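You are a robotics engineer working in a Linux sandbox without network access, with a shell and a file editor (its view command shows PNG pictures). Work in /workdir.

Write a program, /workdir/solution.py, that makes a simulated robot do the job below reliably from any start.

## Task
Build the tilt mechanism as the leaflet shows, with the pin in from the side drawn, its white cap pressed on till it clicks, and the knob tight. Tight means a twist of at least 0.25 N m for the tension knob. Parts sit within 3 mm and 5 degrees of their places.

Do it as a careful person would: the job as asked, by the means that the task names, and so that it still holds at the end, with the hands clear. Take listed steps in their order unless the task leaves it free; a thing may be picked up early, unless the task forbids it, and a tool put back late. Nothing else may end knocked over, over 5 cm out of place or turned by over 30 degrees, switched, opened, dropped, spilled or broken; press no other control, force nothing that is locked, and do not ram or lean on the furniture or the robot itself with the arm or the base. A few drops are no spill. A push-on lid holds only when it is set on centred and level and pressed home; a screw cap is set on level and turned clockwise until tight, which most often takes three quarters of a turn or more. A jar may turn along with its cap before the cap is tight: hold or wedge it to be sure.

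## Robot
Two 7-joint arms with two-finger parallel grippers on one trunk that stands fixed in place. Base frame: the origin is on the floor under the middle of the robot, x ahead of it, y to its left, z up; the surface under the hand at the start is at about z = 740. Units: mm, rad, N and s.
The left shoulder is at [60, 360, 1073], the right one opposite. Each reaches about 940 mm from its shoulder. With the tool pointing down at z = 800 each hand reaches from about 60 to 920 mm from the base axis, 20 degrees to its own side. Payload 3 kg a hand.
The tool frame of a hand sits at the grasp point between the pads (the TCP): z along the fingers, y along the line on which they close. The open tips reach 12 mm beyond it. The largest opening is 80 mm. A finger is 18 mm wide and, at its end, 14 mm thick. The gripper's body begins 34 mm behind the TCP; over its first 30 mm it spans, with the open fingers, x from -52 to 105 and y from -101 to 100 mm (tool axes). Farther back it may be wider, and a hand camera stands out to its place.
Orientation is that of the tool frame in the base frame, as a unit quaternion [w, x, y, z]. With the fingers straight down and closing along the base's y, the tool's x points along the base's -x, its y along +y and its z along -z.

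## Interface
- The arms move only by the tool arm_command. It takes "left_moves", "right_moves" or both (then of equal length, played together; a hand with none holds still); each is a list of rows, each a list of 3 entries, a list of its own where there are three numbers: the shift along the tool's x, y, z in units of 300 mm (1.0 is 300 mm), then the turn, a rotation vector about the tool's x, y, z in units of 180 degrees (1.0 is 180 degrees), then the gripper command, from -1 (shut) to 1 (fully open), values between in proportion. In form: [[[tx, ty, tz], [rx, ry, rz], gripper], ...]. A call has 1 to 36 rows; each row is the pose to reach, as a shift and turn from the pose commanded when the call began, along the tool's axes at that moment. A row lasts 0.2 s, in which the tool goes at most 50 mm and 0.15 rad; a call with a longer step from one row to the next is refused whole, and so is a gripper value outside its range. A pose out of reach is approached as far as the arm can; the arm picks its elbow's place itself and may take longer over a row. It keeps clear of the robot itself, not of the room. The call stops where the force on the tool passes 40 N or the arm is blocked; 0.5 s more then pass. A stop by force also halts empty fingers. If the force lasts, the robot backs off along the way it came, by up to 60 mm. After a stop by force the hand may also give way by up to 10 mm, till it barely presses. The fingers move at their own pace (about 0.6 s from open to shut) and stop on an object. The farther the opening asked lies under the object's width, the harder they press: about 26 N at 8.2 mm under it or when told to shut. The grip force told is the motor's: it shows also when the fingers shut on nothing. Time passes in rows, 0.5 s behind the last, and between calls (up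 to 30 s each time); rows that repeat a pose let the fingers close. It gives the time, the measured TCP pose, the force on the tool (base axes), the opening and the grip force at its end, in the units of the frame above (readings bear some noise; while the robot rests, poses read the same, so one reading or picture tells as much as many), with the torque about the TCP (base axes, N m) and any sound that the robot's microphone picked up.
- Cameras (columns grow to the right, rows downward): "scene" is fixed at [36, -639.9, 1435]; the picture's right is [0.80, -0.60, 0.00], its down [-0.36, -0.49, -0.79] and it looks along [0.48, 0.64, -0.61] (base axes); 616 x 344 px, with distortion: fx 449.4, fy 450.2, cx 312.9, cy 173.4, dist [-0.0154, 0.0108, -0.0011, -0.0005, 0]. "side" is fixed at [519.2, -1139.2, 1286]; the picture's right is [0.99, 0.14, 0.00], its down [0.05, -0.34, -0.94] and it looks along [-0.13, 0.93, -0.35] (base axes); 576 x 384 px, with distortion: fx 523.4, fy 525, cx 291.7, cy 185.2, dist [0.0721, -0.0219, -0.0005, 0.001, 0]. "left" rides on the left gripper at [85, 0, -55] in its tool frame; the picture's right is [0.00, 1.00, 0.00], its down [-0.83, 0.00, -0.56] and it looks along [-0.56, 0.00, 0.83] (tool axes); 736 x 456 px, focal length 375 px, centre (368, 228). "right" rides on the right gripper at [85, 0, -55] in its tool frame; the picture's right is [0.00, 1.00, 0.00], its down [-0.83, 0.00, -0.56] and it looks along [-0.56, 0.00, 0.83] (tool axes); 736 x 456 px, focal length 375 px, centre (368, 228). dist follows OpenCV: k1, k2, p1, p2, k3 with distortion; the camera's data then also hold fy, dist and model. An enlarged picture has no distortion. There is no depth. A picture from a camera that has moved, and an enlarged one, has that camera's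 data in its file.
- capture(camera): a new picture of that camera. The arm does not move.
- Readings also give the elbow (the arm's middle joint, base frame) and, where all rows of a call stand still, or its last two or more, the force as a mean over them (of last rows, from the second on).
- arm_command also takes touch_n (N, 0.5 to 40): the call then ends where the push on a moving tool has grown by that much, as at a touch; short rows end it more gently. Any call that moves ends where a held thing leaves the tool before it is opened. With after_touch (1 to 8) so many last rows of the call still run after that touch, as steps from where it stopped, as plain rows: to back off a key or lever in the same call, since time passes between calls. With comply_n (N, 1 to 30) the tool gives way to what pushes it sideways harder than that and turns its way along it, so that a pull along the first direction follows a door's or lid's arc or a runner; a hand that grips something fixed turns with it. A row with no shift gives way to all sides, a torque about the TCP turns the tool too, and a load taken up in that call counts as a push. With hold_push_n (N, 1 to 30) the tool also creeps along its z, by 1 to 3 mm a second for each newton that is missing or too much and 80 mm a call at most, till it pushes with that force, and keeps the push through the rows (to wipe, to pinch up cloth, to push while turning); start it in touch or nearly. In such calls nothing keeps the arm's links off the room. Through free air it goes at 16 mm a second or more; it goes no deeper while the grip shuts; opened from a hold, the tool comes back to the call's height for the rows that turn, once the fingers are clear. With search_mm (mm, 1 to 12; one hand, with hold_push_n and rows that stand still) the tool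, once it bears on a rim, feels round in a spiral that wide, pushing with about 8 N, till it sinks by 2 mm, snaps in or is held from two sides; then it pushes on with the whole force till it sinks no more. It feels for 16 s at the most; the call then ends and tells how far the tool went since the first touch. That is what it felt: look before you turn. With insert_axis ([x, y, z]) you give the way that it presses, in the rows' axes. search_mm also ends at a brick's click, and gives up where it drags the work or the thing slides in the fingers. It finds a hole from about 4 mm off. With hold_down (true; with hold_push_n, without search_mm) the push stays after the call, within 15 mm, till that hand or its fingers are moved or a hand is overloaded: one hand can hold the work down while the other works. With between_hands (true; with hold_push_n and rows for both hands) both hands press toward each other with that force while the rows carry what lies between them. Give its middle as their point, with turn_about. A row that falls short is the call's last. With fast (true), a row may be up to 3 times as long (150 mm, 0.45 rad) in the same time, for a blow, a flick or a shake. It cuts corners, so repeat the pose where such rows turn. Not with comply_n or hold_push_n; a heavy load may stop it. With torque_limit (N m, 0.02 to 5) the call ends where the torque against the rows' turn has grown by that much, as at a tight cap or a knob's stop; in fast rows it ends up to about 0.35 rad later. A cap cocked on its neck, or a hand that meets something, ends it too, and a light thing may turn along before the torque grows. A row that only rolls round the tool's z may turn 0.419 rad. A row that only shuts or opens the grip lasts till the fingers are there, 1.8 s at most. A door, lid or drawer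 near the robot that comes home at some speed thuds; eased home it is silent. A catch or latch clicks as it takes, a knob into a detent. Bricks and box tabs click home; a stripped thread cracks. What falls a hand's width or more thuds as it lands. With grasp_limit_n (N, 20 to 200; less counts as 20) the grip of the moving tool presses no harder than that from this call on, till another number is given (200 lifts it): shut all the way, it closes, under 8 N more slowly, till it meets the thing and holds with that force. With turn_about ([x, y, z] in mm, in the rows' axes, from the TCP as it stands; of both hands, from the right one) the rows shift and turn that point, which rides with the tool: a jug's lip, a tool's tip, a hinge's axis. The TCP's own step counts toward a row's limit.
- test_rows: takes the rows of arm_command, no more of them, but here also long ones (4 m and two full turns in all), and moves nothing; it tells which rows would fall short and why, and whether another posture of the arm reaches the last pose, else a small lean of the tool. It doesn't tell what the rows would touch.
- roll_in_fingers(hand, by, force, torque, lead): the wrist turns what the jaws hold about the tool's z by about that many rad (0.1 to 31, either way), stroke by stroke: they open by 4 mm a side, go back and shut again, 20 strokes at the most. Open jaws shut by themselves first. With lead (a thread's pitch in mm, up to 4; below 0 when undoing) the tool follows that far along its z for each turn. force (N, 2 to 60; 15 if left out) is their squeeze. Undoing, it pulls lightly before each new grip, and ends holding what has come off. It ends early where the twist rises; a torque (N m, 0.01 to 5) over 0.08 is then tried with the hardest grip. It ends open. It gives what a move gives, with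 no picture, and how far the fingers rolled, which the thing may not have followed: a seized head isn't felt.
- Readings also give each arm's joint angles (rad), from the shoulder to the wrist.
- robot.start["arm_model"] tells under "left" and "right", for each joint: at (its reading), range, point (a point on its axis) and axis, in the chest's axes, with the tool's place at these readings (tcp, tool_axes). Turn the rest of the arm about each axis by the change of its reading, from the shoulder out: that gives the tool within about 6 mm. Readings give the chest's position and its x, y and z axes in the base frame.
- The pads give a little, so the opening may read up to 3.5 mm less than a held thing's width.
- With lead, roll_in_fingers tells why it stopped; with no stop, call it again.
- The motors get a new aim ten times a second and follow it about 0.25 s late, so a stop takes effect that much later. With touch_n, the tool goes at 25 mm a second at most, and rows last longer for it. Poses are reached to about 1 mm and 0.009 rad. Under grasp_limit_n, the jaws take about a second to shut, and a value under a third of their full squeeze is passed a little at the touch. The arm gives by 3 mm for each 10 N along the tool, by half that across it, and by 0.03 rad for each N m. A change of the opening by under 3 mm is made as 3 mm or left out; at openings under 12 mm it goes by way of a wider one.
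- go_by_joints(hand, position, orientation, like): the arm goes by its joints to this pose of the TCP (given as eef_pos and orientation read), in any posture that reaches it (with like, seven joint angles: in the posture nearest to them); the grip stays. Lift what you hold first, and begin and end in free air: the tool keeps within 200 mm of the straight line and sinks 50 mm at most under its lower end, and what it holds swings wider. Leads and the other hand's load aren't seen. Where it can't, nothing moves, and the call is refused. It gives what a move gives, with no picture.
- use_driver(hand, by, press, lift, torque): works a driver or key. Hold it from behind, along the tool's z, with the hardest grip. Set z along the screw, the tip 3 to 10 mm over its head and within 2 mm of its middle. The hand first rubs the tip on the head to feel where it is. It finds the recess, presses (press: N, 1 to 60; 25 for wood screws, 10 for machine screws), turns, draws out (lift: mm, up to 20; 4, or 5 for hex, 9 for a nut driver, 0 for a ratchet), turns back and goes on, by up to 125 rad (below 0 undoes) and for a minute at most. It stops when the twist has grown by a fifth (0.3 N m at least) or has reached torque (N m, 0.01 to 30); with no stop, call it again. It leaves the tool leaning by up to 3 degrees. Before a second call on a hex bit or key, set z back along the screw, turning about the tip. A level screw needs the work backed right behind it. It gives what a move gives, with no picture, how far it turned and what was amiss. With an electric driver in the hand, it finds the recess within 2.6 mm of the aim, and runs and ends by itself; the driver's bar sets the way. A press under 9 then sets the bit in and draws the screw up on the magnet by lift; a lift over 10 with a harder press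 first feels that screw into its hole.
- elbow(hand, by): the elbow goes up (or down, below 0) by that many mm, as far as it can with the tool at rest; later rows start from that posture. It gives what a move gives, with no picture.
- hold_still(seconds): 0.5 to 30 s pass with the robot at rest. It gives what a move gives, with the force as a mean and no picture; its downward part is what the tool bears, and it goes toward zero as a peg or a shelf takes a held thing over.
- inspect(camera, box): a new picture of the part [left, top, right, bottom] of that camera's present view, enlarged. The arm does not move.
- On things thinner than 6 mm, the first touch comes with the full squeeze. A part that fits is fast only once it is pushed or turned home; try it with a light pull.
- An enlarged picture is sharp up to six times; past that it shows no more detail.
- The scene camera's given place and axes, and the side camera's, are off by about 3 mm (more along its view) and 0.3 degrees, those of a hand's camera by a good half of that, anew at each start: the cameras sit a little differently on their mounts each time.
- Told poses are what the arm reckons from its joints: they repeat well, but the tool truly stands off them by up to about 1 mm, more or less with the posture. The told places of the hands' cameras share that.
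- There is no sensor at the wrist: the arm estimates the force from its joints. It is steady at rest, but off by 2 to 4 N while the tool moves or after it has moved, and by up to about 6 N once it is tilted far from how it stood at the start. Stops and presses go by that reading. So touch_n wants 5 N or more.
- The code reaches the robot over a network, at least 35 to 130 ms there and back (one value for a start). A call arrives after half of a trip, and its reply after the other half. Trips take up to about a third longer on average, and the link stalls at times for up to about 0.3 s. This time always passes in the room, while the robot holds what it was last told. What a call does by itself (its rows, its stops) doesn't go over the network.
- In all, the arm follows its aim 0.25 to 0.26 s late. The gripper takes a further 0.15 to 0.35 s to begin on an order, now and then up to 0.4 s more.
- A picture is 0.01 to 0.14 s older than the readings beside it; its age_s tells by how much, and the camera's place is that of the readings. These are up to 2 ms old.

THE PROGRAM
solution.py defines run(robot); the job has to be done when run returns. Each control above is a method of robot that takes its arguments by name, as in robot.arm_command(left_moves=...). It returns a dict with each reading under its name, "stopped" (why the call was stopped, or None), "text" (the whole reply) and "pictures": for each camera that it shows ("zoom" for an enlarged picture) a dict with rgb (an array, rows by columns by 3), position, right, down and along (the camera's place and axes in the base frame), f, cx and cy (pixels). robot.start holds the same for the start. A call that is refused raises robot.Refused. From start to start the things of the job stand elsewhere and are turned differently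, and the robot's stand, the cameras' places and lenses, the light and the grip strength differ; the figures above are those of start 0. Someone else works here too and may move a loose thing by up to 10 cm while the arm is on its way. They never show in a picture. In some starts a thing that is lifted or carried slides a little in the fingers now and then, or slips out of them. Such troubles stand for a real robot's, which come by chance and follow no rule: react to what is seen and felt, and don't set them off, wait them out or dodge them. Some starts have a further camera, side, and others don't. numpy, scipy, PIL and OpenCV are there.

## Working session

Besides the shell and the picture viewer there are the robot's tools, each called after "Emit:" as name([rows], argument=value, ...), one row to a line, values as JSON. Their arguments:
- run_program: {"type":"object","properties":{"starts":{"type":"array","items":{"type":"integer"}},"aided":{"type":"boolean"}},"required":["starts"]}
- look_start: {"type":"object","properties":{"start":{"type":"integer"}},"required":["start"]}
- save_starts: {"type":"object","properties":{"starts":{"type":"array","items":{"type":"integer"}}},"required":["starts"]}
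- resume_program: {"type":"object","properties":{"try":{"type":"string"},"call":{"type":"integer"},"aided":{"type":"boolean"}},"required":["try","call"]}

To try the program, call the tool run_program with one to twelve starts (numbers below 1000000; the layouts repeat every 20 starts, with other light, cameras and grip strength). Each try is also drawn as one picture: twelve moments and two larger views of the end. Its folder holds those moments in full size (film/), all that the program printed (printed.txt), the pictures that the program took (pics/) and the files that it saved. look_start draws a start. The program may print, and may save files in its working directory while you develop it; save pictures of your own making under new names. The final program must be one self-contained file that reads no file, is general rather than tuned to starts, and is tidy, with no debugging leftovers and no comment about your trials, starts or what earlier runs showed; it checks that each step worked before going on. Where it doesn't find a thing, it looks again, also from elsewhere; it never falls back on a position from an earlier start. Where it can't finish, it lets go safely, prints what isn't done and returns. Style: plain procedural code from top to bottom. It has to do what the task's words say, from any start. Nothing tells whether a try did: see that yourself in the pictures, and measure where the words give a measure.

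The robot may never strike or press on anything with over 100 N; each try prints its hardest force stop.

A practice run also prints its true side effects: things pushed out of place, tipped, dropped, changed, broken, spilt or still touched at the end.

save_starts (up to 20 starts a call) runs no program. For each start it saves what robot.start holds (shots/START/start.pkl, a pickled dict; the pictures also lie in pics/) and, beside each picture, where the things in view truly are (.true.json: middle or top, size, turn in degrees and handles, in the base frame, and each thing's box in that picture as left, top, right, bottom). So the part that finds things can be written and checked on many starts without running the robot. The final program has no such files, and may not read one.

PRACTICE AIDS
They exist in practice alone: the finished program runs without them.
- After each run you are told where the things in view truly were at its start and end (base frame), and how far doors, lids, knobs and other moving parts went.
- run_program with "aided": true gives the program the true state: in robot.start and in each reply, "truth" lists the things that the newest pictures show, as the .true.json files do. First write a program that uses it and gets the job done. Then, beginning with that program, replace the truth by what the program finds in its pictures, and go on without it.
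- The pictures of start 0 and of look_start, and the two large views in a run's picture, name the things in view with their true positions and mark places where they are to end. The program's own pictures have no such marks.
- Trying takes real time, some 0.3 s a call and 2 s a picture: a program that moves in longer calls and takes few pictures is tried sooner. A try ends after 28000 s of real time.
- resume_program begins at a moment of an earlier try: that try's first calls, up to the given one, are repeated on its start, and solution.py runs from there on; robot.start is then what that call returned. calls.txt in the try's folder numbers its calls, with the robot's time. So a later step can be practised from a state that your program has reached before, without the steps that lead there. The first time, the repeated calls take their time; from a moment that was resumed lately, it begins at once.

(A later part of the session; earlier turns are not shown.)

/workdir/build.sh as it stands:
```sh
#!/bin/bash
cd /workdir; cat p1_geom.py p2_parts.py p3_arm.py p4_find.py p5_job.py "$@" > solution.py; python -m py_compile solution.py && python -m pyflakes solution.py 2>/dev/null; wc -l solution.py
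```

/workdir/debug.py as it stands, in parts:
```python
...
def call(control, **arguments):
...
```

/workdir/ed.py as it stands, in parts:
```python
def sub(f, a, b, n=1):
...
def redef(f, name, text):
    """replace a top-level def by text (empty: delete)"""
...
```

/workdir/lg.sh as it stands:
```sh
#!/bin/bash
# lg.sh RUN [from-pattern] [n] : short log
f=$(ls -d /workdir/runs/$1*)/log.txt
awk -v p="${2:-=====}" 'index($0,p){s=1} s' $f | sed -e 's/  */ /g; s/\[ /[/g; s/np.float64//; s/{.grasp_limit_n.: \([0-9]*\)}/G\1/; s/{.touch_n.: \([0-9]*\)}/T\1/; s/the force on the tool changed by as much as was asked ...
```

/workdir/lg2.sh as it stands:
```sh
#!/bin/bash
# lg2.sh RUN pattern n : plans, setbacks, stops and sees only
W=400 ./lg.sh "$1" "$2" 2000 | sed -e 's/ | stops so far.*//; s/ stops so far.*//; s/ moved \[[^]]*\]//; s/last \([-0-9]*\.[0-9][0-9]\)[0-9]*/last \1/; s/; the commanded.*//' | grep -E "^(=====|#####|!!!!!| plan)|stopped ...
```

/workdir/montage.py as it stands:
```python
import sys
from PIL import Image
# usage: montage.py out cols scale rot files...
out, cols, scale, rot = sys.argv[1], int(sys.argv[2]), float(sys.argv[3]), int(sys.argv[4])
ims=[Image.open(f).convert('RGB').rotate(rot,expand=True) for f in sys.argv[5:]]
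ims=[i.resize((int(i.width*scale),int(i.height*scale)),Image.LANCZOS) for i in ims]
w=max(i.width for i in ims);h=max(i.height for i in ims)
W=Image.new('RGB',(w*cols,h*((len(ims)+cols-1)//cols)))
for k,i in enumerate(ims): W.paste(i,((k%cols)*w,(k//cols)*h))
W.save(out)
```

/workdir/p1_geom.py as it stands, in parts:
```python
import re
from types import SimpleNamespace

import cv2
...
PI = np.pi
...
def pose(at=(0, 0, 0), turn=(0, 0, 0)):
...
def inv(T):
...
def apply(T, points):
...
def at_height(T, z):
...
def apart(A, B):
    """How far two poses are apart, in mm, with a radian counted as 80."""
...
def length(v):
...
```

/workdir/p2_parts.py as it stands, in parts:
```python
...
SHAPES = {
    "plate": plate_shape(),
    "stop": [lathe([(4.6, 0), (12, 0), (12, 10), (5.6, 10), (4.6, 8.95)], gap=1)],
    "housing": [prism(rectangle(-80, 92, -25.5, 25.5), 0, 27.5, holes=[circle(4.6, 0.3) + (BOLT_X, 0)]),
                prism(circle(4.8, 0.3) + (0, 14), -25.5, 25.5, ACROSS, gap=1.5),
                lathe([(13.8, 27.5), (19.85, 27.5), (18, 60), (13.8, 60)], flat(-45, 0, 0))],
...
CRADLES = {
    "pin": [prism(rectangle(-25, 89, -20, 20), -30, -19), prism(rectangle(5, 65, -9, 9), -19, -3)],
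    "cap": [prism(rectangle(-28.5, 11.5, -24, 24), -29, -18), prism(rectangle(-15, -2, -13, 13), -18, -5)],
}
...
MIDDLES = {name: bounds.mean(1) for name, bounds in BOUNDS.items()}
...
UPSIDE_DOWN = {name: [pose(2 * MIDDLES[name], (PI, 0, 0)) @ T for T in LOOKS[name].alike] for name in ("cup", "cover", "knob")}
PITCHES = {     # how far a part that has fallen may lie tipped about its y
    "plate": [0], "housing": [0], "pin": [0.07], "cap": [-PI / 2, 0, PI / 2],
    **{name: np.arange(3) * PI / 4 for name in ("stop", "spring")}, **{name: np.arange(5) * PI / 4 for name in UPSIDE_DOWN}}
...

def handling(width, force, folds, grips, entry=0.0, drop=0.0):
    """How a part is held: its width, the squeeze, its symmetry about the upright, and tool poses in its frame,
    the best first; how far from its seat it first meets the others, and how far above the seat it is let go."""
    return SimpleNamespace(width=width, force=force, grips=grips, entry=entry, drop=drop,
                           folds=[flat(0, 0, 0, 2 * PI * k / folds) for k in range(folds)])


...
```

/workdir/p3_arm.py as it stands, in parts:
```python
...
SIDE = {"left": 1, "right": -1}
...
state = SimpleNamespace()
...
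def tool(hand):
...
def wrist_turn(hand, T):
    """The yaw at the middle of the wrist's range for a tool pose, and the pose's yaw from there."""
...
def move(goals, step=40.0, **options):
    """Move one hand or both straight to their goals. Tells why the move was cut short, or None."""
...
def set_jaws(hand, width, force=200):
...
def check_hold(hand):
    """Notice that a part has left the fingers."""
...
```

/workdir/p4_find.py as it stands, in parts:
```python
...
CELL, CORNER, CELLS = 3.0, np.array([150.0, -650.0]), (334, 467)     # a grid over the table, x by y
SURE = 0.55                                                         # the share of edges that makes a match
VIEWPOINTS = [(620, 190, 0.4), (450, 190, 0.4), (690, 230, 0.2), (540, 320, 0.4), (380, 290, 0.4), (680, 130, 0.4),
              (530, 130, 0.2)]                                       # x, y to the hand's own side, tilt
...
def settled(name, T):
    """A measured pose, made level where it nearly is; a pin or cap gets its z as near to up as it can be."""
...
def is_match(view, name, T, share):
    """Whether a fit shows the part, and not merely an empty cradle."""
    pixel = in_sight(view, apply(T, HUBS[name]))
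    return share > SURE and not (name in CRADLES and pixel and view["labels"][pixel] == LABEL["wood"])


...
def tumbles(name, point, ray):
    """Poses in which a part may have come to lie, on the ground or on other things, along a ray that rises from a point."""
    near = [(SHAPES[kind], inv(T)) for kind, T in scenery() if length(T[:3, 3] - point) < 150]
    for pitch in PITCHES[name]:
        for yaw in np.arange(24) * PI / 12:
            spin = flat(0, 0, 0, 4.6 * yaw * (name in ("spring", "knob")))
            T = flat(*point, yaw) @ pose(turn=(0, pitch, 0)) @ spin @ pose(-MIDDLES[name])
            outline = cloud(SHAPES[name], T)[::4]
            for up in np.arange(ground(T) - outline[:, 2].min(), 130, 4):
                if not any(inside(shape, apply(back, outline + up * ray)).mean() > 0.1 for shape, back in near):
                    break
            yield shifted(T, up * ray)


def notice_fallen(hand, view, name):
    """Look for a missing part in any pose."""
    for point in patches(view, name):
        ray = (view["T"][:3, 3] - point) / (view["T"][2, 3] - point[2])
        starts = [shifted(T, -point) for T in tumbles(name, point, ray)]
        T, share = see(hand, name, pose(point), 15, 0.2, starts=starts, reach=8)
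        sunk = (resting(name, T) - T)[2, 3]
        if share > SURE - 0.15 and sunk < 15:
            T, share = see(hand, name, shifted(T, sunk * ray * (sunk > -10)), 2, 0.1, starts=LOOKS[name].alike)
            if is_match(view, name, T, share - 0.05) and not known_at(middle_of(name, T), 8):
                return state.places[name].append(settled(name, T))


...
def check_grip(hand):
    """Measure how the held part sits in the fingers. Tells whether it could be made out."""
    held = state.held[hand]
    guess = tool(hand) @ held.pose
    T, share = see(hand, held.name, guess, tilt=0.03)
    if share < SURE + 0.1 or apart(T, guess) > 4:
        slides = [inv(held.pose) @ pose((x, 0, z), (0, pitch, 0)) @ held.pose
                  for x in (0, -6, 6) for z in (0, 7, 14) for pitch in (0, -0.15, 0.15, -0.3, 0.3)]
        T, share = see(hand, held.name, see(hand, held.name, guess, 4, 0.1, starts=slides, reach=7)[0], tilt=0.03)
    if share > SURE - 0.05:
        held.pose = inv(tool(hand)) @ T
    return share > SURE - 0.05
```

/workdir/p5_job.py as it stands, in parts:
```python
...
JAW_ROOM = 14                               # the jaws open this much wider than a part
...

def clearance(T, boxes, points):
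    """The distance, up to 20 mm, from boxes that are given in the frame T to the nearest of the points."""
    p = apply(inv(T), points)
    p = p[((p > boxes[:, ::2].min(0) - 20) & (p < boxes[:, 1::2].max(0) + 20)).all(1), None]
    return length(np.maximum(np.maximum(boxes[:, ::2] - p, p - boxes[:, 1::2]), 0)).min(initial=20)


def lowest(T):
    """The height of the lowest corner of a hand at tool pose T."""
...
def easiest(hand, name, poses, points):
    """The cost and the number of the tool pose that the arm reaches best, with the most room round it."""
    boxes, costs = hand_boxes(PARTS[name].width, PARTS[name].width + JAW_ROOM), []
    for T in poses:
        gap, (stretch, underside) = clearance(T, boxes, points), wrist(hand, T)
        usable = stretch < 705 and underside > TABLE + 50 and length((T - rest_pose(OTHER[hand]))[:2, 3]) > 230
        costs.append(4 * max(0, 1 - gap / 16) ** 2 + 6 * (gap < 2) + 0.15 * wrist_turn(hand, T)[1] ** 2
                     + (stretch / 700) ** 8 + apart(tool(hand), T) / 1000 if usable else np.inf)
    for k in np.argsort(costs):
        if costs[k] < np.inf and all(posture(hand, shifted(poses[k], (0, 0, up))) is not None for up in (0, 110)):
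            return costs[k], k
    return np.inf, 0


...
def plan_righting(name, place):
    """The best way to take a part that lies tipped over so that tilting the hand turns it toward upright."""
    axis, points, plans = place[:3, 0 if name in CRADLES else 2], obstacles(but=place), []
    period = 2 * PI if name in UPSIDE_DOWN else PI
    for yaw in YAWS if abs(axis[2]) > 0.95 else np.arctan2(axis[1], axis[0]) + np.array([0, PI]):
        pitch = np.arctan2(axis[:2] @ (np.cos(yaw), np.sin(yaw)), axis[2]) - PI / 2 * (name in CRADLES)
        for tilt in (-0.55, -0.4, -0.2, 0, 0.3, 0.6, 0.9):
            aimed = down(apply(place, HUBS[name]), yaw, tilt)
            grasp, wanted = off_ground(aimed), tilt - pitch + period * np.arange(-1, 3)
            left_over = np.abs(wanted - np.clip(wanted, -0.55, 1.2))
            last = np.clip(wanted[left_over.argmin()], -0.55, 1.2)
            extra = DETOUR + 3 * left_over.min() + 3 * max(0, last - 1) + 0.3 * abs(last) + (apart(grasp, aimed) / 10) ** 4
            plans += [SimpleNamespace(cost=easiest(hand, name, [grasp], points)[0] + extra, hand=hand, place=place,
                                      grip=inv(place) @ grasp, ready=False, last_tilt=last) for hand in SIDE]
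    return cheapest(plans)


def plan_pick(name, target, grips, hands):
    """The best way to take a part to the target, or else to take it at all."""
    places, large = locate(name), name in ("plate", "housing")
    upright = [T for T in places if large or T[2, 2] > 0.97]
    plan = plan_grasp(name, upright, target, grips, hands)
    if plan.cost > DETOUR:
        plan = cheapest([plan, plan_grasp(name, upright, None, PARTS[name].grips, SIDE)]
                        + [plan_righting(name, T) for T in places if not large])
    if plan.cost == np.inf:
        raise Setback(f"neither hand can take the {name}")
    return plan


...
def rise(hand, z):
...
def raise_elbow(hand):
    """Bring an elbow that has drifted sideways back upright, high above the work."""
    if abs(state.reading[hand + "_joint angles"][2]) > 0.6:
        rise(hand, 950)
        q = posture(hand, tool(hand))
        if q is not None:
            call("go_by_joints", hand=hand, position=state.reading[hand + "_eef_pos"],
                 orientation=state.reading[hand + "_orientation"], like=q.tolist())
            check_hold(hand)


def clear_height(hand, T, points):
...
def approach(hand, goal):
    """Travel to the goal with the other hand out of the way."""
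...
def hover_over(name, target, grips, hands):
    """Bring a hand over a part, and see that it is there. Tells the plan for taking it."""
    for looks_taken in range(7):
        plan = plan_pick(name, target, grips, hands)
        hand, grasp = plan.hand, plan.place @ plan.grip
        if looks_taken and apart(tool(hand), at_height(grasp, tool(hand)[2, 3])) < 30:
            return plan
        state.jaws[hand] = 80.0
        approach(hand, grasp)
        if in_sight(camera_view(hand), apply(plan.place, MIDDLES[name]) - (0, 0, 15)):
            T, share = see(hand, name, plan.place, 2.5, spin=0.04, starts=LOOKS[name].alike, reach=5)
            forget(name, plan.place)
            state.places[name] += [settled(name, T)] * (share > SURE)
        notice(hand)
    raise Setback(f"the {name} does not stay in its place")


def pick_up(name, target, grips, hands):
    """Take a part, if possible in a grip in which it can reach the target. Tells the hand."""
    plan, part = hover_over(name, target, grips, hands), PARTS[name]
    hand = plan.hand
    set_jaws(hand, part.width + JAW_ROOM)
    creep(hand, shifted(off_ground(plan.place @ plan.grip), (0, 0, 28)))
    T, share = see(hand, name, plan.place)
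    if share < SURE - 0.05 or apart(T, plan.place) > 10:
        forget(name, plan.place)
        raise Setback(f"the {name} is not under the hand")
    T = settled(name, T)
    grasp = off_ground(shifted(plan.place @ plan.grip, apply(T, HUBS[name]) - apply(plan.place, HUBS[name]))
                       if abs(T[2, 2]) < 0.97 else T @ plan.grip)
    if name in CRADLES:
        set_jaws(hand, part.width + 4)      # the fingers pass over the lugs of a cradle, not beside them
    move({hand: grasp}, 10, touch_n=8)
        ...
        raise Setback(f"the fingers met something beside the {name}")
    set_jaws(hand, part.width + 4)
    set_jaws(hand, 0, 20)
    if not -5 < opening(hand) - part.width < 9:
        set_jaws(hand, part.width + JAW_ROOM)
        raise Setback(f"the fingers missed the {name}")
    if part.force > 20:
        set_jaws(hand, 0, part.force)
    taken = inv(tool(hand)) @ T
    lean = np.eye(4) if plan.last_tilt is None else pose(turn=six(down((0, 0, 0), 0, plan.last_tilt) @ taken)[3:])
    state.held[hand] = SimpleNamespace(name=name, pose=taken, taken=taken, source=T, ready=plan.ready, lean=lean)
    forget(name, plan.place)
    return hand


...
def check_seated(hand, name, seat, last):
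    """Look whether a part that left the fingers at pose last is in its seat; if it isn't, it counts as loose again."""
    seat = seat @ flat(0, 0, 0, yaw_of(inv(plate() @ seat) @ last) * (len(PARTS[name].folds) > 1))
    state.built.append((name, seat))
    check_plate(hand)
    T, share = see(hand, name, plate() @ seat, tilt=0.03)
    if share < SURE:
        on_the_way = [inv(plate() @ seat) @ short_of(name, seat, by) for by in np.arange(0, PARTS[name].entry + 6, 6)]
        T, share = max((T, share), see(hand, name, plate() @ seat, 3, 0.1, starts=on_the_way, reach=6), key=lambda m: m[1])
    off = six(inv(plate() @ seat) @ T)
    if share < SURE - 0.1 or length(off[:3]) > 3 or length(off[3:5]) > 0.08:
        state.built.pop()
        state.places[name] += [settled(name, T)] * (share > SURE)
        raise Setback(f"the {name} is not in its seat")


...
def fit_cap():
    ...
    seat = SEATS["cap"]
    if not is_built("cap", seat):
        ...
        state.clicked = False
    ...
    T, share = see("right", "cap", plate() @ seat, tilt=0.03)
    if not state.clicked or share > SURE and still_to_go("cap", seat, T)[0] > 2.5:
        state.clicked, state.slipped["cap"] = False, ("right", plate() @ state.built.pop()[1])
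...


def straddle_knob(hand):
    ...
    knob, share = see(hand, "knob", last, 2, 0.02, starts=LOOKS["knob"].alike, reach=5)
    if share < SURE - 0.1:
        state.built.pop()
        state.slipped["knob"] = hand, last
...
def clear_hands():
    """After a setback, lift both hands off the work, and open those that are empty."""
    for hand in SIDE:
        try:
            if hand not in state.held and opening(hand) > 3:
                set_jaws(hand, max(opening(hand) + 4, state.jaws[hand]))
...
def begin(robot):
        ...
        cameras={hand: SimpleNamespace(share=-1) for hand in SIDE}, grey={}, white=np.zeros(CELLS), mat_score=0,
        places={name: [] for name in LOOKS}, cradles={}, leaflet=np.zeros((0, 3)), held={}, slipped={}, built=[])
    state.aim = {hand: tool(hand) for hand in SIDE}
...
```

View /tmp/m.jpg

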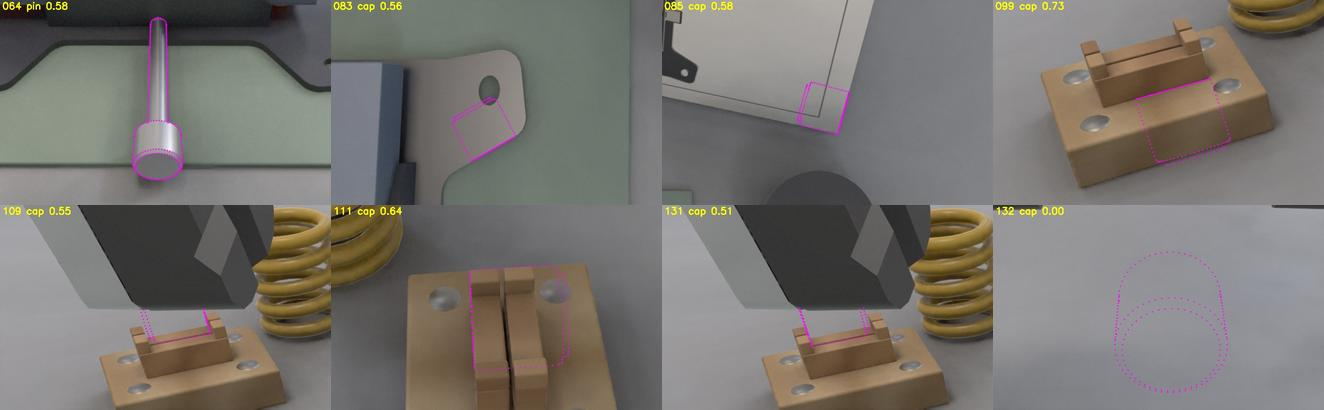

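```bash
cd /workdir && grep -h "see .* cap " runs/02[3-7]*/log.txt | awk '{print $5}' | sort | uniq -c | tr '\n' ' '; echo; grep -h "see .* pin " runs/02[3-7]*/log.txt | awk '{print $5}' | sort | uniq -c | tr '\n' ' '; echo; X="see .* cap 0.[89]" ./lg2.sh 028_start46 "see 132" 14; ./lg2.sh 028_start41 "===== the cap" 100 | grep -v " plate 0.[89]" | grep -vE "^ see [0-9]* . [a-z]* 0.[0-4]"
```

```text
      1 0.20       2 0.25       1 0.27       1 0.29       2 0.30       1 0.31       1 0.33       3 0.34       2 0.35       1 0.36       2 0.37       2 0.38       3 0.39       2 0.40       1 0.42       1 0.43       1 0.44       2 0.45       1 0.46       1 0.48       1 0.49       1 0.51       1 0.52       1 0.59       1 0.63       1 0.69       1 0.70       1 0.83       2 0.86       2 0.88       7 0.89       5 0.90       2 0.91       7 0.92       9 0.93      10 0.94       8 0.95      19 0.96      11 0.97       5 0.98 
      1 0.19       1 0.45       1 0.74       1 0.76       1 0.77       1 0.78       1 0.79       4 0.81       1 0.83       2 0.84       2 0.85       2 0.86       5 0.87       3 0.88       1 0.89       6 0.90       5 0.91       6 0.92       2 0.93       1 0.94       1 0.95       2 0.96       1 0.99 
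!!!!! SETBACK the cap is not under the hand
 see 141 l cap 0.92 0.92/151 0.91/151 0.91/151 at [347.8 70.03 749.99] yaw -116.6 
 see 142 l cap 0.93 0.93/151 0.62/193 0.55/156 at [347.75 69.95 749.63] yaw -116.6 
 plan cap right ready cost 3.68 [347.75 69.95 749.63] up [-0. 0. 1.] gap 20.0 tilt -0.33 last None
 see 145 r cap 0.93 0.93/167 0.71/198 0.60/112 at [346.86 69.87 749.48] yaw -116.5 
 plan cap right ready cost 3.34 [346.86 69.87 749.48] up [-0. 0. 1.] gap 20.0 tilt -0.33 last None
 see 146 r cap 0.99 at [346.97 69.34 749.24] yaw -116.5 
 see 148 r cap 0.94 at [490.03 -112.71 788.77] yaw 90.2 [-1.42 -53.96 45.78 -0.02 -0.31 89.96]
 see 150 r cap 0.97 at [491.68 -112.81 770.4 ] yaw 89.9 [-0.18 -54.12 27.4 0.4 0.23 89.71]
 see 154 r cap 0.95 at [491.59 -112.81 770.49] yaw 89.9 [-0.05 -54.1 27.24 0.38 0.25 89.73]
 [461 t=611] l 2 [492.6 -1.3 774.3] yaw -89 F [-1.5 12.5 1.1] o 0.0 g 0.0 heard: snap
 [461 t=611] r 2 [492.3 -118.8 777. ] yaw 90 F [-0.2 -10. 1.6] o 0.0 g 4.6 heard: snap
 see 159 r cap 0.98 at [491.73 -90.29 770.56] yaw 90.3 [0.21 -31.36 27.22 0.18 -0.18 90.02]
===== the cup after call 465
===== the cap after call 286
 plan cap right ready cost 3.16 [456.56 -80.86 770.26] up [0. 0. 1.] gap 11.6 tilt -0.33 last None
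 see 086 r cap 0.95 0.95/167 0.66/195 0.50/106 at [455.76 -81.47 769.02] yaw 89.4 
 plan cap right ready cost 2.82 [455.76 -81.47 769.02] up [0. 0. 1.] gap 10.4 tilt -0.33 last None
 see 088 r cap 0.90 at [455.83 -81.13 768.49] yaw 89.4 
##### INJECT ['cap', 'mid', '0.7']
!!!!! SETBACK the cap was dropped for practice
!!!!! SETBACK the cap is not in its seat
 see 093 l cap 0.58 0.58/157 0.56/159 0.56/157 at [774.07 208.38 761.22] yaw 92.6 
 see 094 l cap 0.59 0.59/160 0.59/158 0.37/131 up [-0.47 -0.03 0.88] at [766.4 199.29 761.16] yaw 179.9 
 see 098 r cap 0.93 0.93/192 0.91/192 0.68/168 up [1. -0. -0.] at [538.31 -40.94 757.14] yaw -90.1 
 see 099 r cap 0.89 0.89/192 0.67/167 0.40/142 up [1. -0. -0.] at [538.33 -41.02 757.37] yaw -93.1 
 plan cap right RELAY cost 12.20 [538.33 -41.02 757.37] up [1. 0. 0.] gap 4.2 tilt -0.55 last 1.02
 see 100 r cap 0.95 0.95/177 0.75/156 0.35/124 up [1. 0. -0.] at [536.62 -39.81 757.25] yaw 102.7 
 plan cap right RELAY cost 11.99 [536.62 -39.81 757.25] up [1. 0. 0.] gap 4.1 tilt -0.55 last 1.01
 see 101 r cap 0.96 up [1. -0. -0.] at [536.78 -39.3 756.83] yaw -90.5 
 see 102 r cap 0.95 up [-0.02 -0.5 -0.87] at [414.42 158.14 782.09] yaw 120.1 
 plan cap right ready cost 2.51 [417.4 158.17 748.98] up [0. 0. 1.] gap 17.2 tilt -0.33 last None
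 see 106 r cap 0.58 0.59/155 0.59/154 0.58/159 up [0.91 -0.35 -0.21] at [557.94 422.28 730.39] yaw 90.8 
 see 107 r cap 0.95 0.95/168 0.95/168 0.95/168 up [-1. -0. -0.] at [404.69 178.64 739.87] yaw -110.5 
 see 108 r cap 0.95 0.95/168 0.65/195 0.59/168 up [-1. -0. -0.] at [404.71 178.61 739.94] yaw -100.5 
 plan cap right RELAY cost 9.88 [404.71 178.61 739.94] up [-1. 0. 0.] gap 18.4 tilt -0.55 last 1.01
 see 109 r cap 0.96 0.96/167 0.61/196 0.57/153 up [-1. 0. 0.] at [404.98 178.24 739.59] yaw -95.9 
 plan cap right RELAY cost 9.91 [404.98 178.24 739.59] up [-1. 0. 0.] gap 18.3 tilt -0.55 last 1.01
 see 110 r cap 0.99 up [-1. -0. 0.] at [404.96 178.93 739.84] yaw -121.6 
 see 111 r cap 0.97 up [0.02 0.52 0.85] at [413.91 -144.94 788.82] yaw 150.0 
 plan cap right ready cost 3.34 [413.62 -144.96 748.98] up [0. 0. 1.] gap 10.8 tilt -0.33 last None
 see 112 r cap 0.92 0.92/168 0.67/199 0.60/118 at [410.53 -149.36 748.9 ] yaw 150.2 
 plan cap right ready cost 2.74 [410.53 -149.36 748.9 ] up [0. 0. 1.] gap 15.7 tilt -0.33 last None
 see 114 r cap 0.96 at [410.04 -149.09 748.67] yaw 150.3 
 see 116 r cap 0.94 at [587.12 34.6 783.87] yaw 90.1 [-0.26 -54.45 41.48 0.32 0. 89.98]
 see 118 r cap 0.92 at [587.32 35.12 769.47] yaw 90.2 [0.14 -54.06 27.06 -0.22 -0.4 90.03]
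 see 122 r cap 0.92 at [587.31 35.23 769.47] yaw 90.2 [0.04 -53.9 27.08 -0.2 -0.42 90.07]
 [425 t=522] l 2 [587.9 146.8 773.6] yaw -90 F [0.2 8.4 0.4] o 0.0 g 0.0 heard: snap
 [425 t=522] r 2 [588.4 28.7 775.7] yaw 90 F [0.8 -10.1 -1.8] o 0.5 g 0.2 heard: snap
 see 127 r cap 0.97 at [586.67 58.09 769.96] yaw 90.1 [-0.76 -31.02 27.5 0.17 -0.17 89.94]
===== the cup after call 429
 plan cup right ready cost 3.30 [528.09 -71.53 739.84] up [0. 0. 1.] gap 20.0 tilt -0.00 last None
 see 128 r cup 0.90 at [528.56 -70.63 739.41] yaw 0.0 
 plan cup right ready cost 3.38 [528.56 -70.63 739.41] up [0. 0. 1.] gap 20.0 tilt -0.00 last None
 see 129 r cup 0.95 at [528.66 -70.47 739.34] yaw 0.0 
 see 130 r plate 0.73 at [587.85 89.31 742.3 ] yaw 0.1 
 see 131 r cup 0.88 at [636.43 88.91 852.47] yaw 30.0 [48.58 -0.5 110.17 -0.06 -0.41 29.9 ]
##### INJECT ['cup', 'hover']
!!!!! SETBACK the cup was dropped for practice
 see 132 r plate 0.75 at [587.71 89.2 742.34] yaw 0.2 
 see 133 r cup 0.94 at [637.85 89.69 784.41] yaw 30.1 [50.13 0.35 42.07 -0.08 -0.06 29.9 ]
===== the spring after call 453
 plan spring right ready cost 1.15 [400.94 -85.72 737.9 ] up [0. 0. 1.] gap 16.2 tilt -0.00 last None
 see 134 r spring 0.82 0.82/337 0.82/337 0.81/336 at [402.41 -84.41 738.78] yaw 20.5 
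 plan spring right ready cost 1.22 [402.41 -84.41 738.78] up [0. 0. 1.] gap 14.4 tilt -0.00 last None
 see 135 r spring 0.82 at [402.43 -84.02 739.03] yaw 20.5 
##### INJECT ['spring', 'mid', '0.8']
!!!!! SETBACK the spring was dropped for practice
 see 137 l spring 0.92 0.92/200 0.91/197 0.84/199 up [-0.85 0.42 0.3 ] at [586.07 12.38 754.99] yaw 144.9 [-1.85 -76.81 12.65 -41.74 72.45 95.32]
 see 138 l spring 0.93 0.93/214 0.92/214 0.91/214 up [-0.86 0.4 0.31] at [586.06 12.56 755.26] yaw 142.9 [-1.86 -76.64 12.92 -42.5 71.38 94.25]
 plan spring left RELAY cost 11.74 [586.06 12.56 755.26] up [-0.86 0.4 0.31] gap 5.4 tilt -0.20 last 1.05
 see 139 l spring 0.90 0.90/211 0.89/212 0.89/210 up [-0.82 0.49 0.3 ] at [586.75 13. 756.43] yaw 149.3 [-1.17 -76.2 14.09 -39.4 74.86 98.82]
 plan spring left RELAY cost 11.21 [586.75 13. 756.43] up [-0.82 0.49 0.3 ] gap 6.3 tilt -0.20 last 1.06
 see 141 l spring 0.61 up [-0.81 0.48 0.35] at [586.69 14.2 756.25] yaw 146.3 [-1.23 -75. 13.91 -38.23 72.26 100.27]
 plan spring left ready cost 0.57 [421.45 61.61 737.5 ] up [0. 0. 1.] gap 20.0 tilt -0.00 last None
 see 147 l spring 0.92 0.94/203 0.92/217 0.54/238 up [-0.89 0.46 -0.01] at [422.43 61.46 754.68] yaw -178.7 
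 see 148 l spring 0.94 0.94/216 0.93/218 0.93/215 up [-0.9 0.44 -0.01] at [422.45 61.46 754.79] yaw -178.7 
 plan spring left RELAY cost 12.73 [422.45 61.46 754.79] up [-0.9 0.44 -0.01] gap 2.1 tilt 0.90 last -0.55
 see 149 l spring 0.79 0.79/70 0.77/71 0.77/70 up [-1. 0.09 0. ] at [422.45 62.08 755.82] yaw 179.6 
 plan spring left RELAY cost 12.69 [422.45 62.08 755.82] up [-1. 0.09 0. ] gap 2.3 tilt 0.90 last -0.55
 see 150 l spring 0.77 up [-1. 0.1 0. ] at [422.76 62.45 755.88] yaw 179.4 
 [510 t=636] l 3 [422.8 82.7 757.2] yaw -90 F [1.1 2.6 0.8] o 45.7 g 0.2 T8 stopped in row 3 (left hand): TOUCH
 see 151 l spring 0.71 up [-0.12 0.01 -0.99] at [421.82 118.13 800.41] yaw -95.5 
 [520 t=654] l 5 [420.6 123.7 759.9] yaw -90 F [0.7 0.4 0.2] o 30.8 g 21.0 T8 stopped in row 5 (left hand): TOUCH
 plan spring left ready cost 0.51 [421.38 118.76 737.5 ] up [0. 0. 1.] gap 16.6 tilt -0.00 last None
 see 152 l spring 0.87 0.87/346 0.87/345 0.86/345 at [421.55 122.07 738.95] yaw 85.3 
```

```bash
cd /workdir && grep -E "see .* cap 0.(59|6|7|8[0-5])" runs/02[3-7]*/log.txt | sed -e 's/  */ /g' | cut -c1-150; python - <<'E'
from ed import *
f='p2_parts.py'
s=open(f).read()
a=s.index('PITCHES = {'); b=s.index('def handling')
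s=s[:a]+'''TIPS = {        # how a part that has fallen may lie tipped, about its x and its y
    "plate": [(0, 0)], "pin": [(0, 0.07)],
    "housing": [(k * PI / 2, 0) for k in (-1, 0, 1)], "cap": [(0, k * PI / 2) for k in (-1, 0, 1)],
    **{name: [(0, k * PI / 4) for k in range(3)] for name in ("stop", "spring")},
    **{name: [(0, k * PI / 4) for k in range(5)] for name in UPSIDE_DOWN}}
HUBS = dict(MIDDLES, pin=(-7, 0, 0), housing=(-45, 0, 47))      # where a part can be taken, however it lies


'''+s[b:]
open(f,'w').write(s)
f='p4_find.py'
sub(f, "for pitch in PITCHES[name]:", "for tip in TIPS[name]:")
sub(f, "pose(turn=(0, pitch, 0)) @ spin", "pose(turn=(*tip, 0)) @ spin")
sub(f, '''SURE = 0.55                                                         # the share of edges that makes a match
''', '''SURE = {**dict.fromkeys(SHAPES, 0.55), "cap": 0.72}                 # the share of edges that makes a match
''')
sub(f, "return share > SURE and not", "return share > SURE[name] and not")
sub(f, "if share > SURE - 0.15 and sunk < 15:", "if share > SURE[name] - 0.15 and sunk < 15:")
sub(f, "    if share < SURE:\n", '    if share < SURE["plate"]:\n', 2)
sub(f, "if share < SURE + 0.1 or apart", "if share < SURE[held.name] + 0.1 or apart")
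sub(f, '''    if share > SURE - 0.05:
        held.pose = inv(tool(hand)) @ T
    return share > SURE - 0.05''', '''    seen = share > SURE[held.name] - 0.05
    if seen:
        held.pose = inv(tool(hand)) @ T
    return seen''')
sub(f, '''        for hand in SIDE:
            rise(hand, 1060)
        move(''', '''        move({hand: at_height(tool(hand), max(tool(hand)[2, 3], 1060)) for hand in SIDE})
        move(''')
f='p5_job.py'
sub(f, "[settled(name, T)] * (share > SURE)", "[settled(name, T)] * (share > SURE[name])", 2)
sub(f, "if share < SURE - 0.05 or apart(T, plan.place)", "if share < SURE[name] - 0.05 or apart(T, plan.place)")
sub(f, "    if share < SURE:\n        on_the_way", "    if share < SURE[name]:\n        on_the_way")
sub(f, "if share < SURE - 0.1 or length(off", "if share < SURE[name] - 0.1 or length(off")
sub(f, 'share > SURE and still_to_go', 'share > SURE["cap"] and still_to_go')
sub(f, "    if share < SURE - 0.1:\n", '    if share < SURE["knob"] - 0.1:\n')
redef(f, 'clearance', '''
def clearance(T, boxes, points):
    """The distance, up to 20 mm, from boxes in the frame T to the nearest of the points; below 0 for one within."""
    p = apply(inv(T), points)
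    p = p[((p > boxes[:, ::2].min(0) - 20) & (p < boxes[:, 1::2].max(0) + 20)).all(1), None]
    beyond = np.maximum(boxes[:, ::2] - p, p - boxes[:, 1::2])
    return (length(np.maximum(beyond, 0)) + np.minimum(beyond.max(2), 0)).min(initial=20)
''')
sub(f, '''        costs.append(4 * max(0, 1 - gap / 16) ** 2 + 6 * (gap < 2) + 0.15 * wrist_turn(hand, T)[1] ** 2
                     + (stretch / 700) ** 8 + apart(tool(hand), T) / 1000 if usable else np.inf)
''', '''        tries = sum(apart(T, old) < 20 for old in state.tried)
        costs.append(4 * max(0, 1 - gap / 16) ** 2 + 6 * (gap < 2) + 0.15 * wrist_turn(hand, T)[1] ** 2 + 2 * tries
                     + (stretch / 700) ** 8 + apart(tool(hand), T) / 1000 if usable else np.inf)
''')
sub(f, 'that the arm reaches best, with the most room round it."""', 'that the arm reaches best, with the most room round it\n    and the fewest failed tries."""')
sub(f, "period = 2 * PI if name in UPSIDE_DOWN else PI", 'period = PI if name in ("stop", "spring", *CRADLES) else 2 * PI')
sub(f, "YAWS if abs(axis[2]) > 0.95 else", "YAWS if abs(axis[2]) > 0.88 else")
sub(f, "upright = [T for T in places if large or T[2, 2] > 0.97]", "upright = [T for T in places if T[2, 2] > (0.8 if large else 0.97)]")
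sub(f, "for T in places if not large])", "for T in places if not (large and upright)])")
sub(f, '''        approach(hand, grasp)
        if in_sight''', '''        state.tried.append(grasp)
        approach(hand, grasp)
        state.tried.pop()
        if in_sight''')
sub(f, '''    hand = plan.hand
    set_jaws(hand, part.width + JAW_ROOM)
''', '''    hand = plan.hand
    state.tried.append(plan.place @ plan.grip)
    set_jaws(hand, part.width + JAW_ROOM)
''')
sub(f, '''    taken = inv(tool(hand)) @ T
''', '''    state.tried.pop()
    taken = inv(tool(hand)) @ T
''')
sub(f, "held={}, slipped={}, built=[])", "held={}, slipped={}, built=[],\n        tried=[])")
sub(f, '''        if q is not None:
            call("go_by_joints", hand=hand, position=state.reading[hand + "_eef_pos"],
                 orientation=state.reading[hand + "_orientation"], like=q.tolist())
            check_hold(hand)
''', '''        if q is not None:
            with suppress(Setback):
                call("go_by_joints", hand=hand, position=state.reading[hand + "_eef_pos"],
                     orientation=state.reading[hand + "_orientation"], like=q.tolist())
            check_hold(hand)
''')
sub('p1_geom.py', "import re\n", "import re\nfrom contextlib import suppress\n")
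sub('t16.py', "slipped={},", "slipped={}, tried=[],")
E
grep -n "SURE[^[]" p?_*.py; ./build.sh debug.py inject.py; cat > inject.txt <<'E'
housing:mid:0.95 pin:hover cap:hover cup:mid:0.85 spring:hover cover:mid:0.9 knob:hover noturn
stop:hover housing:hover pin:lift cap:low:0.7 cup:mid:0.6 spring:mid:0.95 cover:mid:0.97 knob:mid:0.7 noturn
stop:mid:0.8 housing:mid:0.7 pin:mid:0.9 cap:mid:0.95 cup:mid:0.95 spring:low:0.3 cover:mid:0.75 knob:mid:0.97 noturn
E
```

```text
runs/025_start100/log.txt: see 089 r cap 0.59 [0.39, 0.26, 0.59, 0.24] at [434.6 312.74 768.27] yaw 172.4 moved [-17.9 -6.26 -0.73 0.08 0. 172.37] 
runs/025_start106/log.txt: see 017 r cap 0.70 [0.7, 0.43, 0.6, 0.43] at [ 357.04 -230.98 769.83] yaw 89.6 moved [-0.48 -0.04 0.83 -0. 0.03 -0.42] 
runs/026_start123/log.txt: see 053 r cap 0.63 [0.63, 0.21, 0.47, 0.29] at [ 506.73 -132.57 768.88] yaw 90.4 moved [-4.07 0.27 -0.12 -0. 0.14 0.39] 
runs/026_start128/log.txt: see 009 r cap 0.83 [0.83, 0.33, 0.73, 0.37] at [ 508.19 -181.19 770.9 ] yaw 89.2 moved [ 1.31 -1.19 1.9 -0. 0.07 -0.78] 
runs/027_start206/log.txt: see 012 r cap 0.69 0.69/156 0.61/127 0.46/124 at [ 356.55 -230.51 770.26] yaw 89.5 moved [-0.01 -2.55 1.26 0. -0.04 -0.52] 
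p4_find.py:6:SURE = {**dict.fromkeys(SHAPES, 0.55), "cap": 0.72}                 # the share of edges that makes a match
1633 solution.py
```

Emit:
run_program(starts=[44,45,49])

```text
start 44: the program ran to its end; ended at 708 s after 536 calls; force stops 0; side effects: none; picture: runs/029_start44/film.png
truly, at the start (base frame, mm): seat plate middle [545.0, 152.0, 791.0], turned -54.0 degrees; rubber stop middle [552.0, 305.0, 745.0], turned 141.0 degrees; rubber stop middle [467.0, 323.0, 745.0], turned -180.0 degrees; rocker housing middle [724.0, 412.0, 770.0], turned -38.0 degrees; pivot pin middle [594.0, 452.0, 770.0], turned 0.0 degrees; spring cup middle [699.0, -73.0, 745.0], turned -109.0 degrees; tilt spring middle [596.0, -103.0, 760.0], turned 123.0 degrees; spring cover middle [723.0, -178.0, 753.0], turned 172.0 degrees; pin cap middle [507.0, -40.0, 769.0], turned 180.0 degrees; tension knob middle [549.0, -256.0, 754.0], turned -159.0 degrees
truly, at the end (base frame, mm): seat plate middle [594.0, 94.0, 791.0], turned -90.0 degrees; rubber stop middle [528.0, 94.0, 752.0], turned 51.0 degrees; rubber stop middle [673.0, 93.0, 752.0], turned -120.0 degrees; rocker housing middle [601.0, 93.0, 787.0], turned -90.0 degrees; pivot pin middle [594.0, 95.0, 770.0], turned 0.0 degrees; spring cup middle [644.0, 93.0, 790.0], turned -109.0 degrees; tilt spring middle [645.0, 94.0, 808.0], turned 146.0 degrees; spring cover middle [645.0, 94.0, 817.0], turned -149.0 degrees; pin cap middle [594.0, 54.0, 770.0], turned 0.0 degrees; tension knob middle [644.0, 94.0, 850.0], turned -150.0 degrees; leaflet middle [892.0, 4.0, 873.0], turned -92.0 degrees
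INJECT stop:mid:0.8 housing:mid:0.7 pin:mid:0.9 cap:mid:0.95 cup:mid:0.95 spring:low:0.3 cover:mid:0.75 knob:mid:0.97 noturn
the first rubber stop: the stop was dropped for practice
the housing: the housing was dropped for practice
the pin: the pin was dropped for practice
the cap: the cap was dropped for practice
the cap: the cap is not in its seat
the cup: the cup was dropped for practice
the cup: the cup is not in its seat
the spring: the spring is not under the hand
the spring: the spring was dropped for practice
the cover: the cover was dropped for practice
the knob: the knob was dropped for practice
the knob: the knob is not in its seat

start 45: the program ran to its end; ended at 1249 s after 572 calls; force stops 0; side effects: none; picture: runs/029_start45/film.png
truly, at the start (base frame, mm): seat plate middle [658.0, 39.0, 791.0], turned 98.0 degrees; rubber stop middle [436.0, 306.0, 745.0], turned 129.0 degrees; rubber stop middle [466.0, 449.0, 745.0], turned 84.0 degrees; rocker housing middle [724.0, 258.0, 770.0], turned -138.0 degrees; pivot pin middle [595.0, 352.0, 770.0], turned 0.0 degrees; spring cup middle [466.0, -83.0, 745.0], turned 25.0 degrees; tilt spring middle [459.0, 20.0, 760.0], turned -5.0 degrees; spring cover middle [762.0, -245.0, 753.0], turned 45.0 degrees; pin cap middle [507.0, -140.0, 769.0], turned 180.0 degrees; tension knob middle [670.0, -152.0, 754.0], turned 172.0 degrees
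truly, at the end (base frame, mm): seat plate middle [633.0, 37.0, 791.0], turned -90.0 degrees; rubber stop middle [712.0, 37.0, 752.0], turned -169.0 degrees; rubber stop middle [567.0, 37.0, 752.0], turned 49.0 degrees; rocker housing middle [632.0, 22.0, 830.0], turned -70.0 degrees; pivot pin middle [595.0, 352.0, 770.0], turned 0.0 degrees; spring cup middle [466.0, -83.0, 745.0], turned 25.0 degrees; tilt spring middle [459.0, 20.0, 760.0], turned -5.0 degrees; spring cover middle [762.0, -245.0, 753.0], turned 45.0 degrees; pin cap middle [507.0, -140.0, 769.0], turned 180.0 degrees; tension knob middle [670.0, -152.0, 754.0], turned 172.0 degrees
INJECT housing:mid:0.95 pin:hover cap:hover cup:mid:0.85 spring:hover cover:mid:0.9 knob:hover noturn
the housing: the housing was dropped for practice
the housing: the housing is not in its seat
the housing: the housing is nowhere to be seen
the housing: the housing is nowhere to be seen
the housing: the housing is nowhere to be seen
the housing: the housing is nowhere to be seen
the housing: the housing is nowhere to be seen
the housing: the housing is nowhere to be seen
Not done: the housing, the pin, the cap, the cup, the spring, the cover, the knob

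start 49: the program ran to its end; ended at 1282 s after 651 calls; force stops 0; side effects: none; picture: runs/029_start49/film.png
truly, at the start (base frame, mm): seat plate middle [592.0, 93.0, 791.0], turned 30.0 degrees; rubber stop middle [471.0, 365.0, 745.0], turned -12.0 degrees; rubber stop middle [417.0, 161.0, 745.0], turned 127.0 degrees; rocker housing middle [591.0, 300.0, 770.0], turned -90.0 degrees; pivot pin middle [544.0, 402.0, 770.0], turned 0.0 degrees; spring cup middle [669.0, -88.0, 745.0], turned 128.0 degrees; tilt spring middle [524.0, -196.0, 760.0], turned 26.0 degrees; spring cover middle [409.0, -13.0, 753.0], turned -124.0 degrees; pin cap middle [457.0, -90.0, 769.0], turned 180.0 degrees; tension knob middle [638.0, -225.0, 754.0], turned 118.0 degrees; leaflet middle [871.0, -21.0, 873.0], turned -83.0 degrees
truly, at the end (base frame, mm): seat plate middle [588.0, 91.0, 791.0], turned -90.0 degrees; rubber stop middle [522.0, 92.0, 752.0], turned -71.0 degrees; rubber stop middle [667.0, 91.0, 752.0], turned -162.0 degrees; rocker housing middle [590.0, 93.0, 848.0], turned -90.0 degrees; pivot pin middle [544.0, 402.0, 770.0], turned 0.0 degrees; spring cup middle [669.0, -88.0, 745.0], turned 128.0 degrees; tilt spring middle [524.0, -196.0, 760.0], turned 26.0 degrees; spring cover middle [409.0, -13.0, 753.0], turned -124.0 degrees; pin cap middle [457.0, -90.0, 769.0], turned 180.0 degrees; tension knob middle [638.0, -225.0, 754.0], turned 118.0 degrees
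INJECT stop:hover housing:hover pin:lift cap:low:0.7 cup:mid:0.6 spring:mid:0.95 cover:mid:0.97 knob:mid:0.7 noturn
the first rubber stop: the stop was dropped for practice
the housing: the housing was dropped for practice
the housing: the housing is not in its seat
the housing: the housing is nowhere to be seen
the housing: the housing is nowhere to be seen
the housing: the housing is nowhere to be seen
the housing: the housing is nowhere to be seen
the housing: the housing is nowhere to be seen
the housing: the housing is nowhere to be seen
Not done: the housing, the pin, the cap, the cup, the spring, the cover, the knob
```

```bash
cd /workdir && ./lg2.sh 029_start45 "##### INJECT ['housing" 14; ./lg2.sh 029_start49 "##### INJECT ['housing" 14; ls runs/029_start45/film | tr '\n' ' '
```

```text
##### INJECT ['housing', 'mid', '0.95']
!!!!! SETBACK the housing was dropped for practice
 see 036 l plate 0.62 at [633.6 38.21 743.62] yaw 0.1 
 see 037 l housing 0.25 at [634.04 36.73 755.86] yaw 0.9 [0.44 -1.49 12.25 -2.48 1.51 0.87]
 see 038 l housing 0.30 0.30/567 0.30/565 0.30/528 up [0.05 0.18 0.98] at [631.79 41.53 790.39] yaw -4.4 [-1.8 3.32 46.77 10.28 -3.49 -4.21]
!!!!! SETBACK the housing is not in its seat
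 see 039 l housing 0.47 0.47/307 0.33/567 0.33/418 up [0.05 -0.98 -0.21] at [631.9 -10.55 756.08] yaw -10.8 [-1.75 -48.76 12.46 -101.93 7.52 -10.45]
 see 040 r housing 0.28 0.28/498 0.17/475 at [621.85 70.51 743.52] yaw 30.7 [-11.71 32.31 -0.09 -0.24 -0. 30.68]
 see 041 r housing 0.31 0.31/523 0.28/488 0.28/469 at [653.83 79.87 735.28] yaw 88.0 [20.27 41.64 -8.34 -1.96 -5.26 87.77]
 see 042 l housing 0.51 0.53/59 0.51/178 0.45/249 up [-0.02 0.99 0.15] at [664.85 58.97 770.18] yaw -5.0 [31.28 20.72 26.56 81.6 -2.91 -4.83]
 see 043 l housing 0.67 0.67/200 0.54/209 up [-0.01 0.96 0.28] at [664.37 55.11 769.59] yaw -5.0 [30.79 16.87 25.97 73.69 -2.54 -4.91]
 plan housing right RELAY cost 21.20 [664.37 55.11 769.59] up [-0.01 0.96 0.28] gap -2.6 tilt -0.40 last 0.88
 see 044 r housing 0.23 0.23/549 0.17/499 up [0.01 0.96 0.29] at [667.08 54.97 771.91] yaw -5.4 [33.5 16.72 28.29 72.83 -4.08 -4.23]
 see 045 r housing 0.34 0.34/370 0.33/374 0.33/335 up [0.07 0.99 0.1 ] at [645.17 102.28 764.84] yaw -120.4 [11.64 64.05 21.22 44.79 -86.49 -92.08]
##### INJECT ['housing', 'hover']
!!!!! SETBACK the housing was dropped for practice
 see 044 l plate 0.62 at [588.01 90.77 743.43] yaw 0.0 
 see 045 l housing 0.23 at [588.1 92.24 761.27] yaw 0.4 [0.1 1.48 17.84 -0.4 -0.73 0.42]
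 see 046 l housing 0.51 0.51/558 0.51/544 0.50/568 at [589.41 89.46 812.39] yaw -2.3 [1.41 -1.31 68.95 0.73 -5.9 -2.23]
!!!!! SETBACK the housing is not in its seat
 see 047 l housing 0.58 0.58/409 0.45/297 0.40/441 up [-0.11 0.97 0.23] at [601.63 103.13 785.93] yaw -4.1 [13.63 12.36 42.5 76.86 2.82 -7.83]
 see 048 l housing 0.56 0.56/404 0.55/410 up [-0.16 0.96 0.23] at [601.56 101. 776.92] yaw -4.7 [13.56 10.23 33.48 76.81 4.63 -10.08]
 see 049 r housing 0.47 0.47/225 0.16/272 at [574.28 155.3 744.13] yaw 9.1 [-13.72 64.54 0.7 -0.03 -0.01 9.11]
 see 050 r housing 0.38 0.50/130 0.39/183 0.38/321 up [0. -1. -0.09] at [629.97 129.59 779.12] yaw 90.7 [41.98 38.82 35.69 -72.49 -73.63 67.21]
 see 051 r housing 0.25 0.27/191 0.25/240 0.24/273 up [0.13 -0.99 -0.08] at [913.86 -364.55 754.57] yaw 66.7 
 see 052 l knob 0.26 0.26/269 0.25/269 0.24/323 at [629.18 -212.49 740.4 ] yaw 29.8 
 see 053 l housing 0.59 0.59/347 0.50/473 0.47/616 up [0.21 0.96 0.21] at [620.5 102.83 783.81] yaw 0.4 [32.49 12.06 40.37 77.42 -9.87 8.42]
 see 054 l housing 0.58 0.58/347 0.54/363 up [0.23 0.95 0.21] at [620.84 102.89 784.01] yaw 0.7 [32.84 12.12 40.57 77.3 -10.69 9.48]
00_0s.png 01_33s.png 02_84s.png 03_121s.png 04_173s.png 05_261s.png 06_427s.png 07_611s.png 08_763s.png 09_899s.png 10_1118s.png 11_1249s.png 
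```

```bash
cd /workdir && python montage.py /tmp/m.jpg 3 0.6 0 runs/029_start45/fit_{038,040,044}.jpg runs/029_start49/fit_{046,047,049}.jpg
```

```text
(no output)
```

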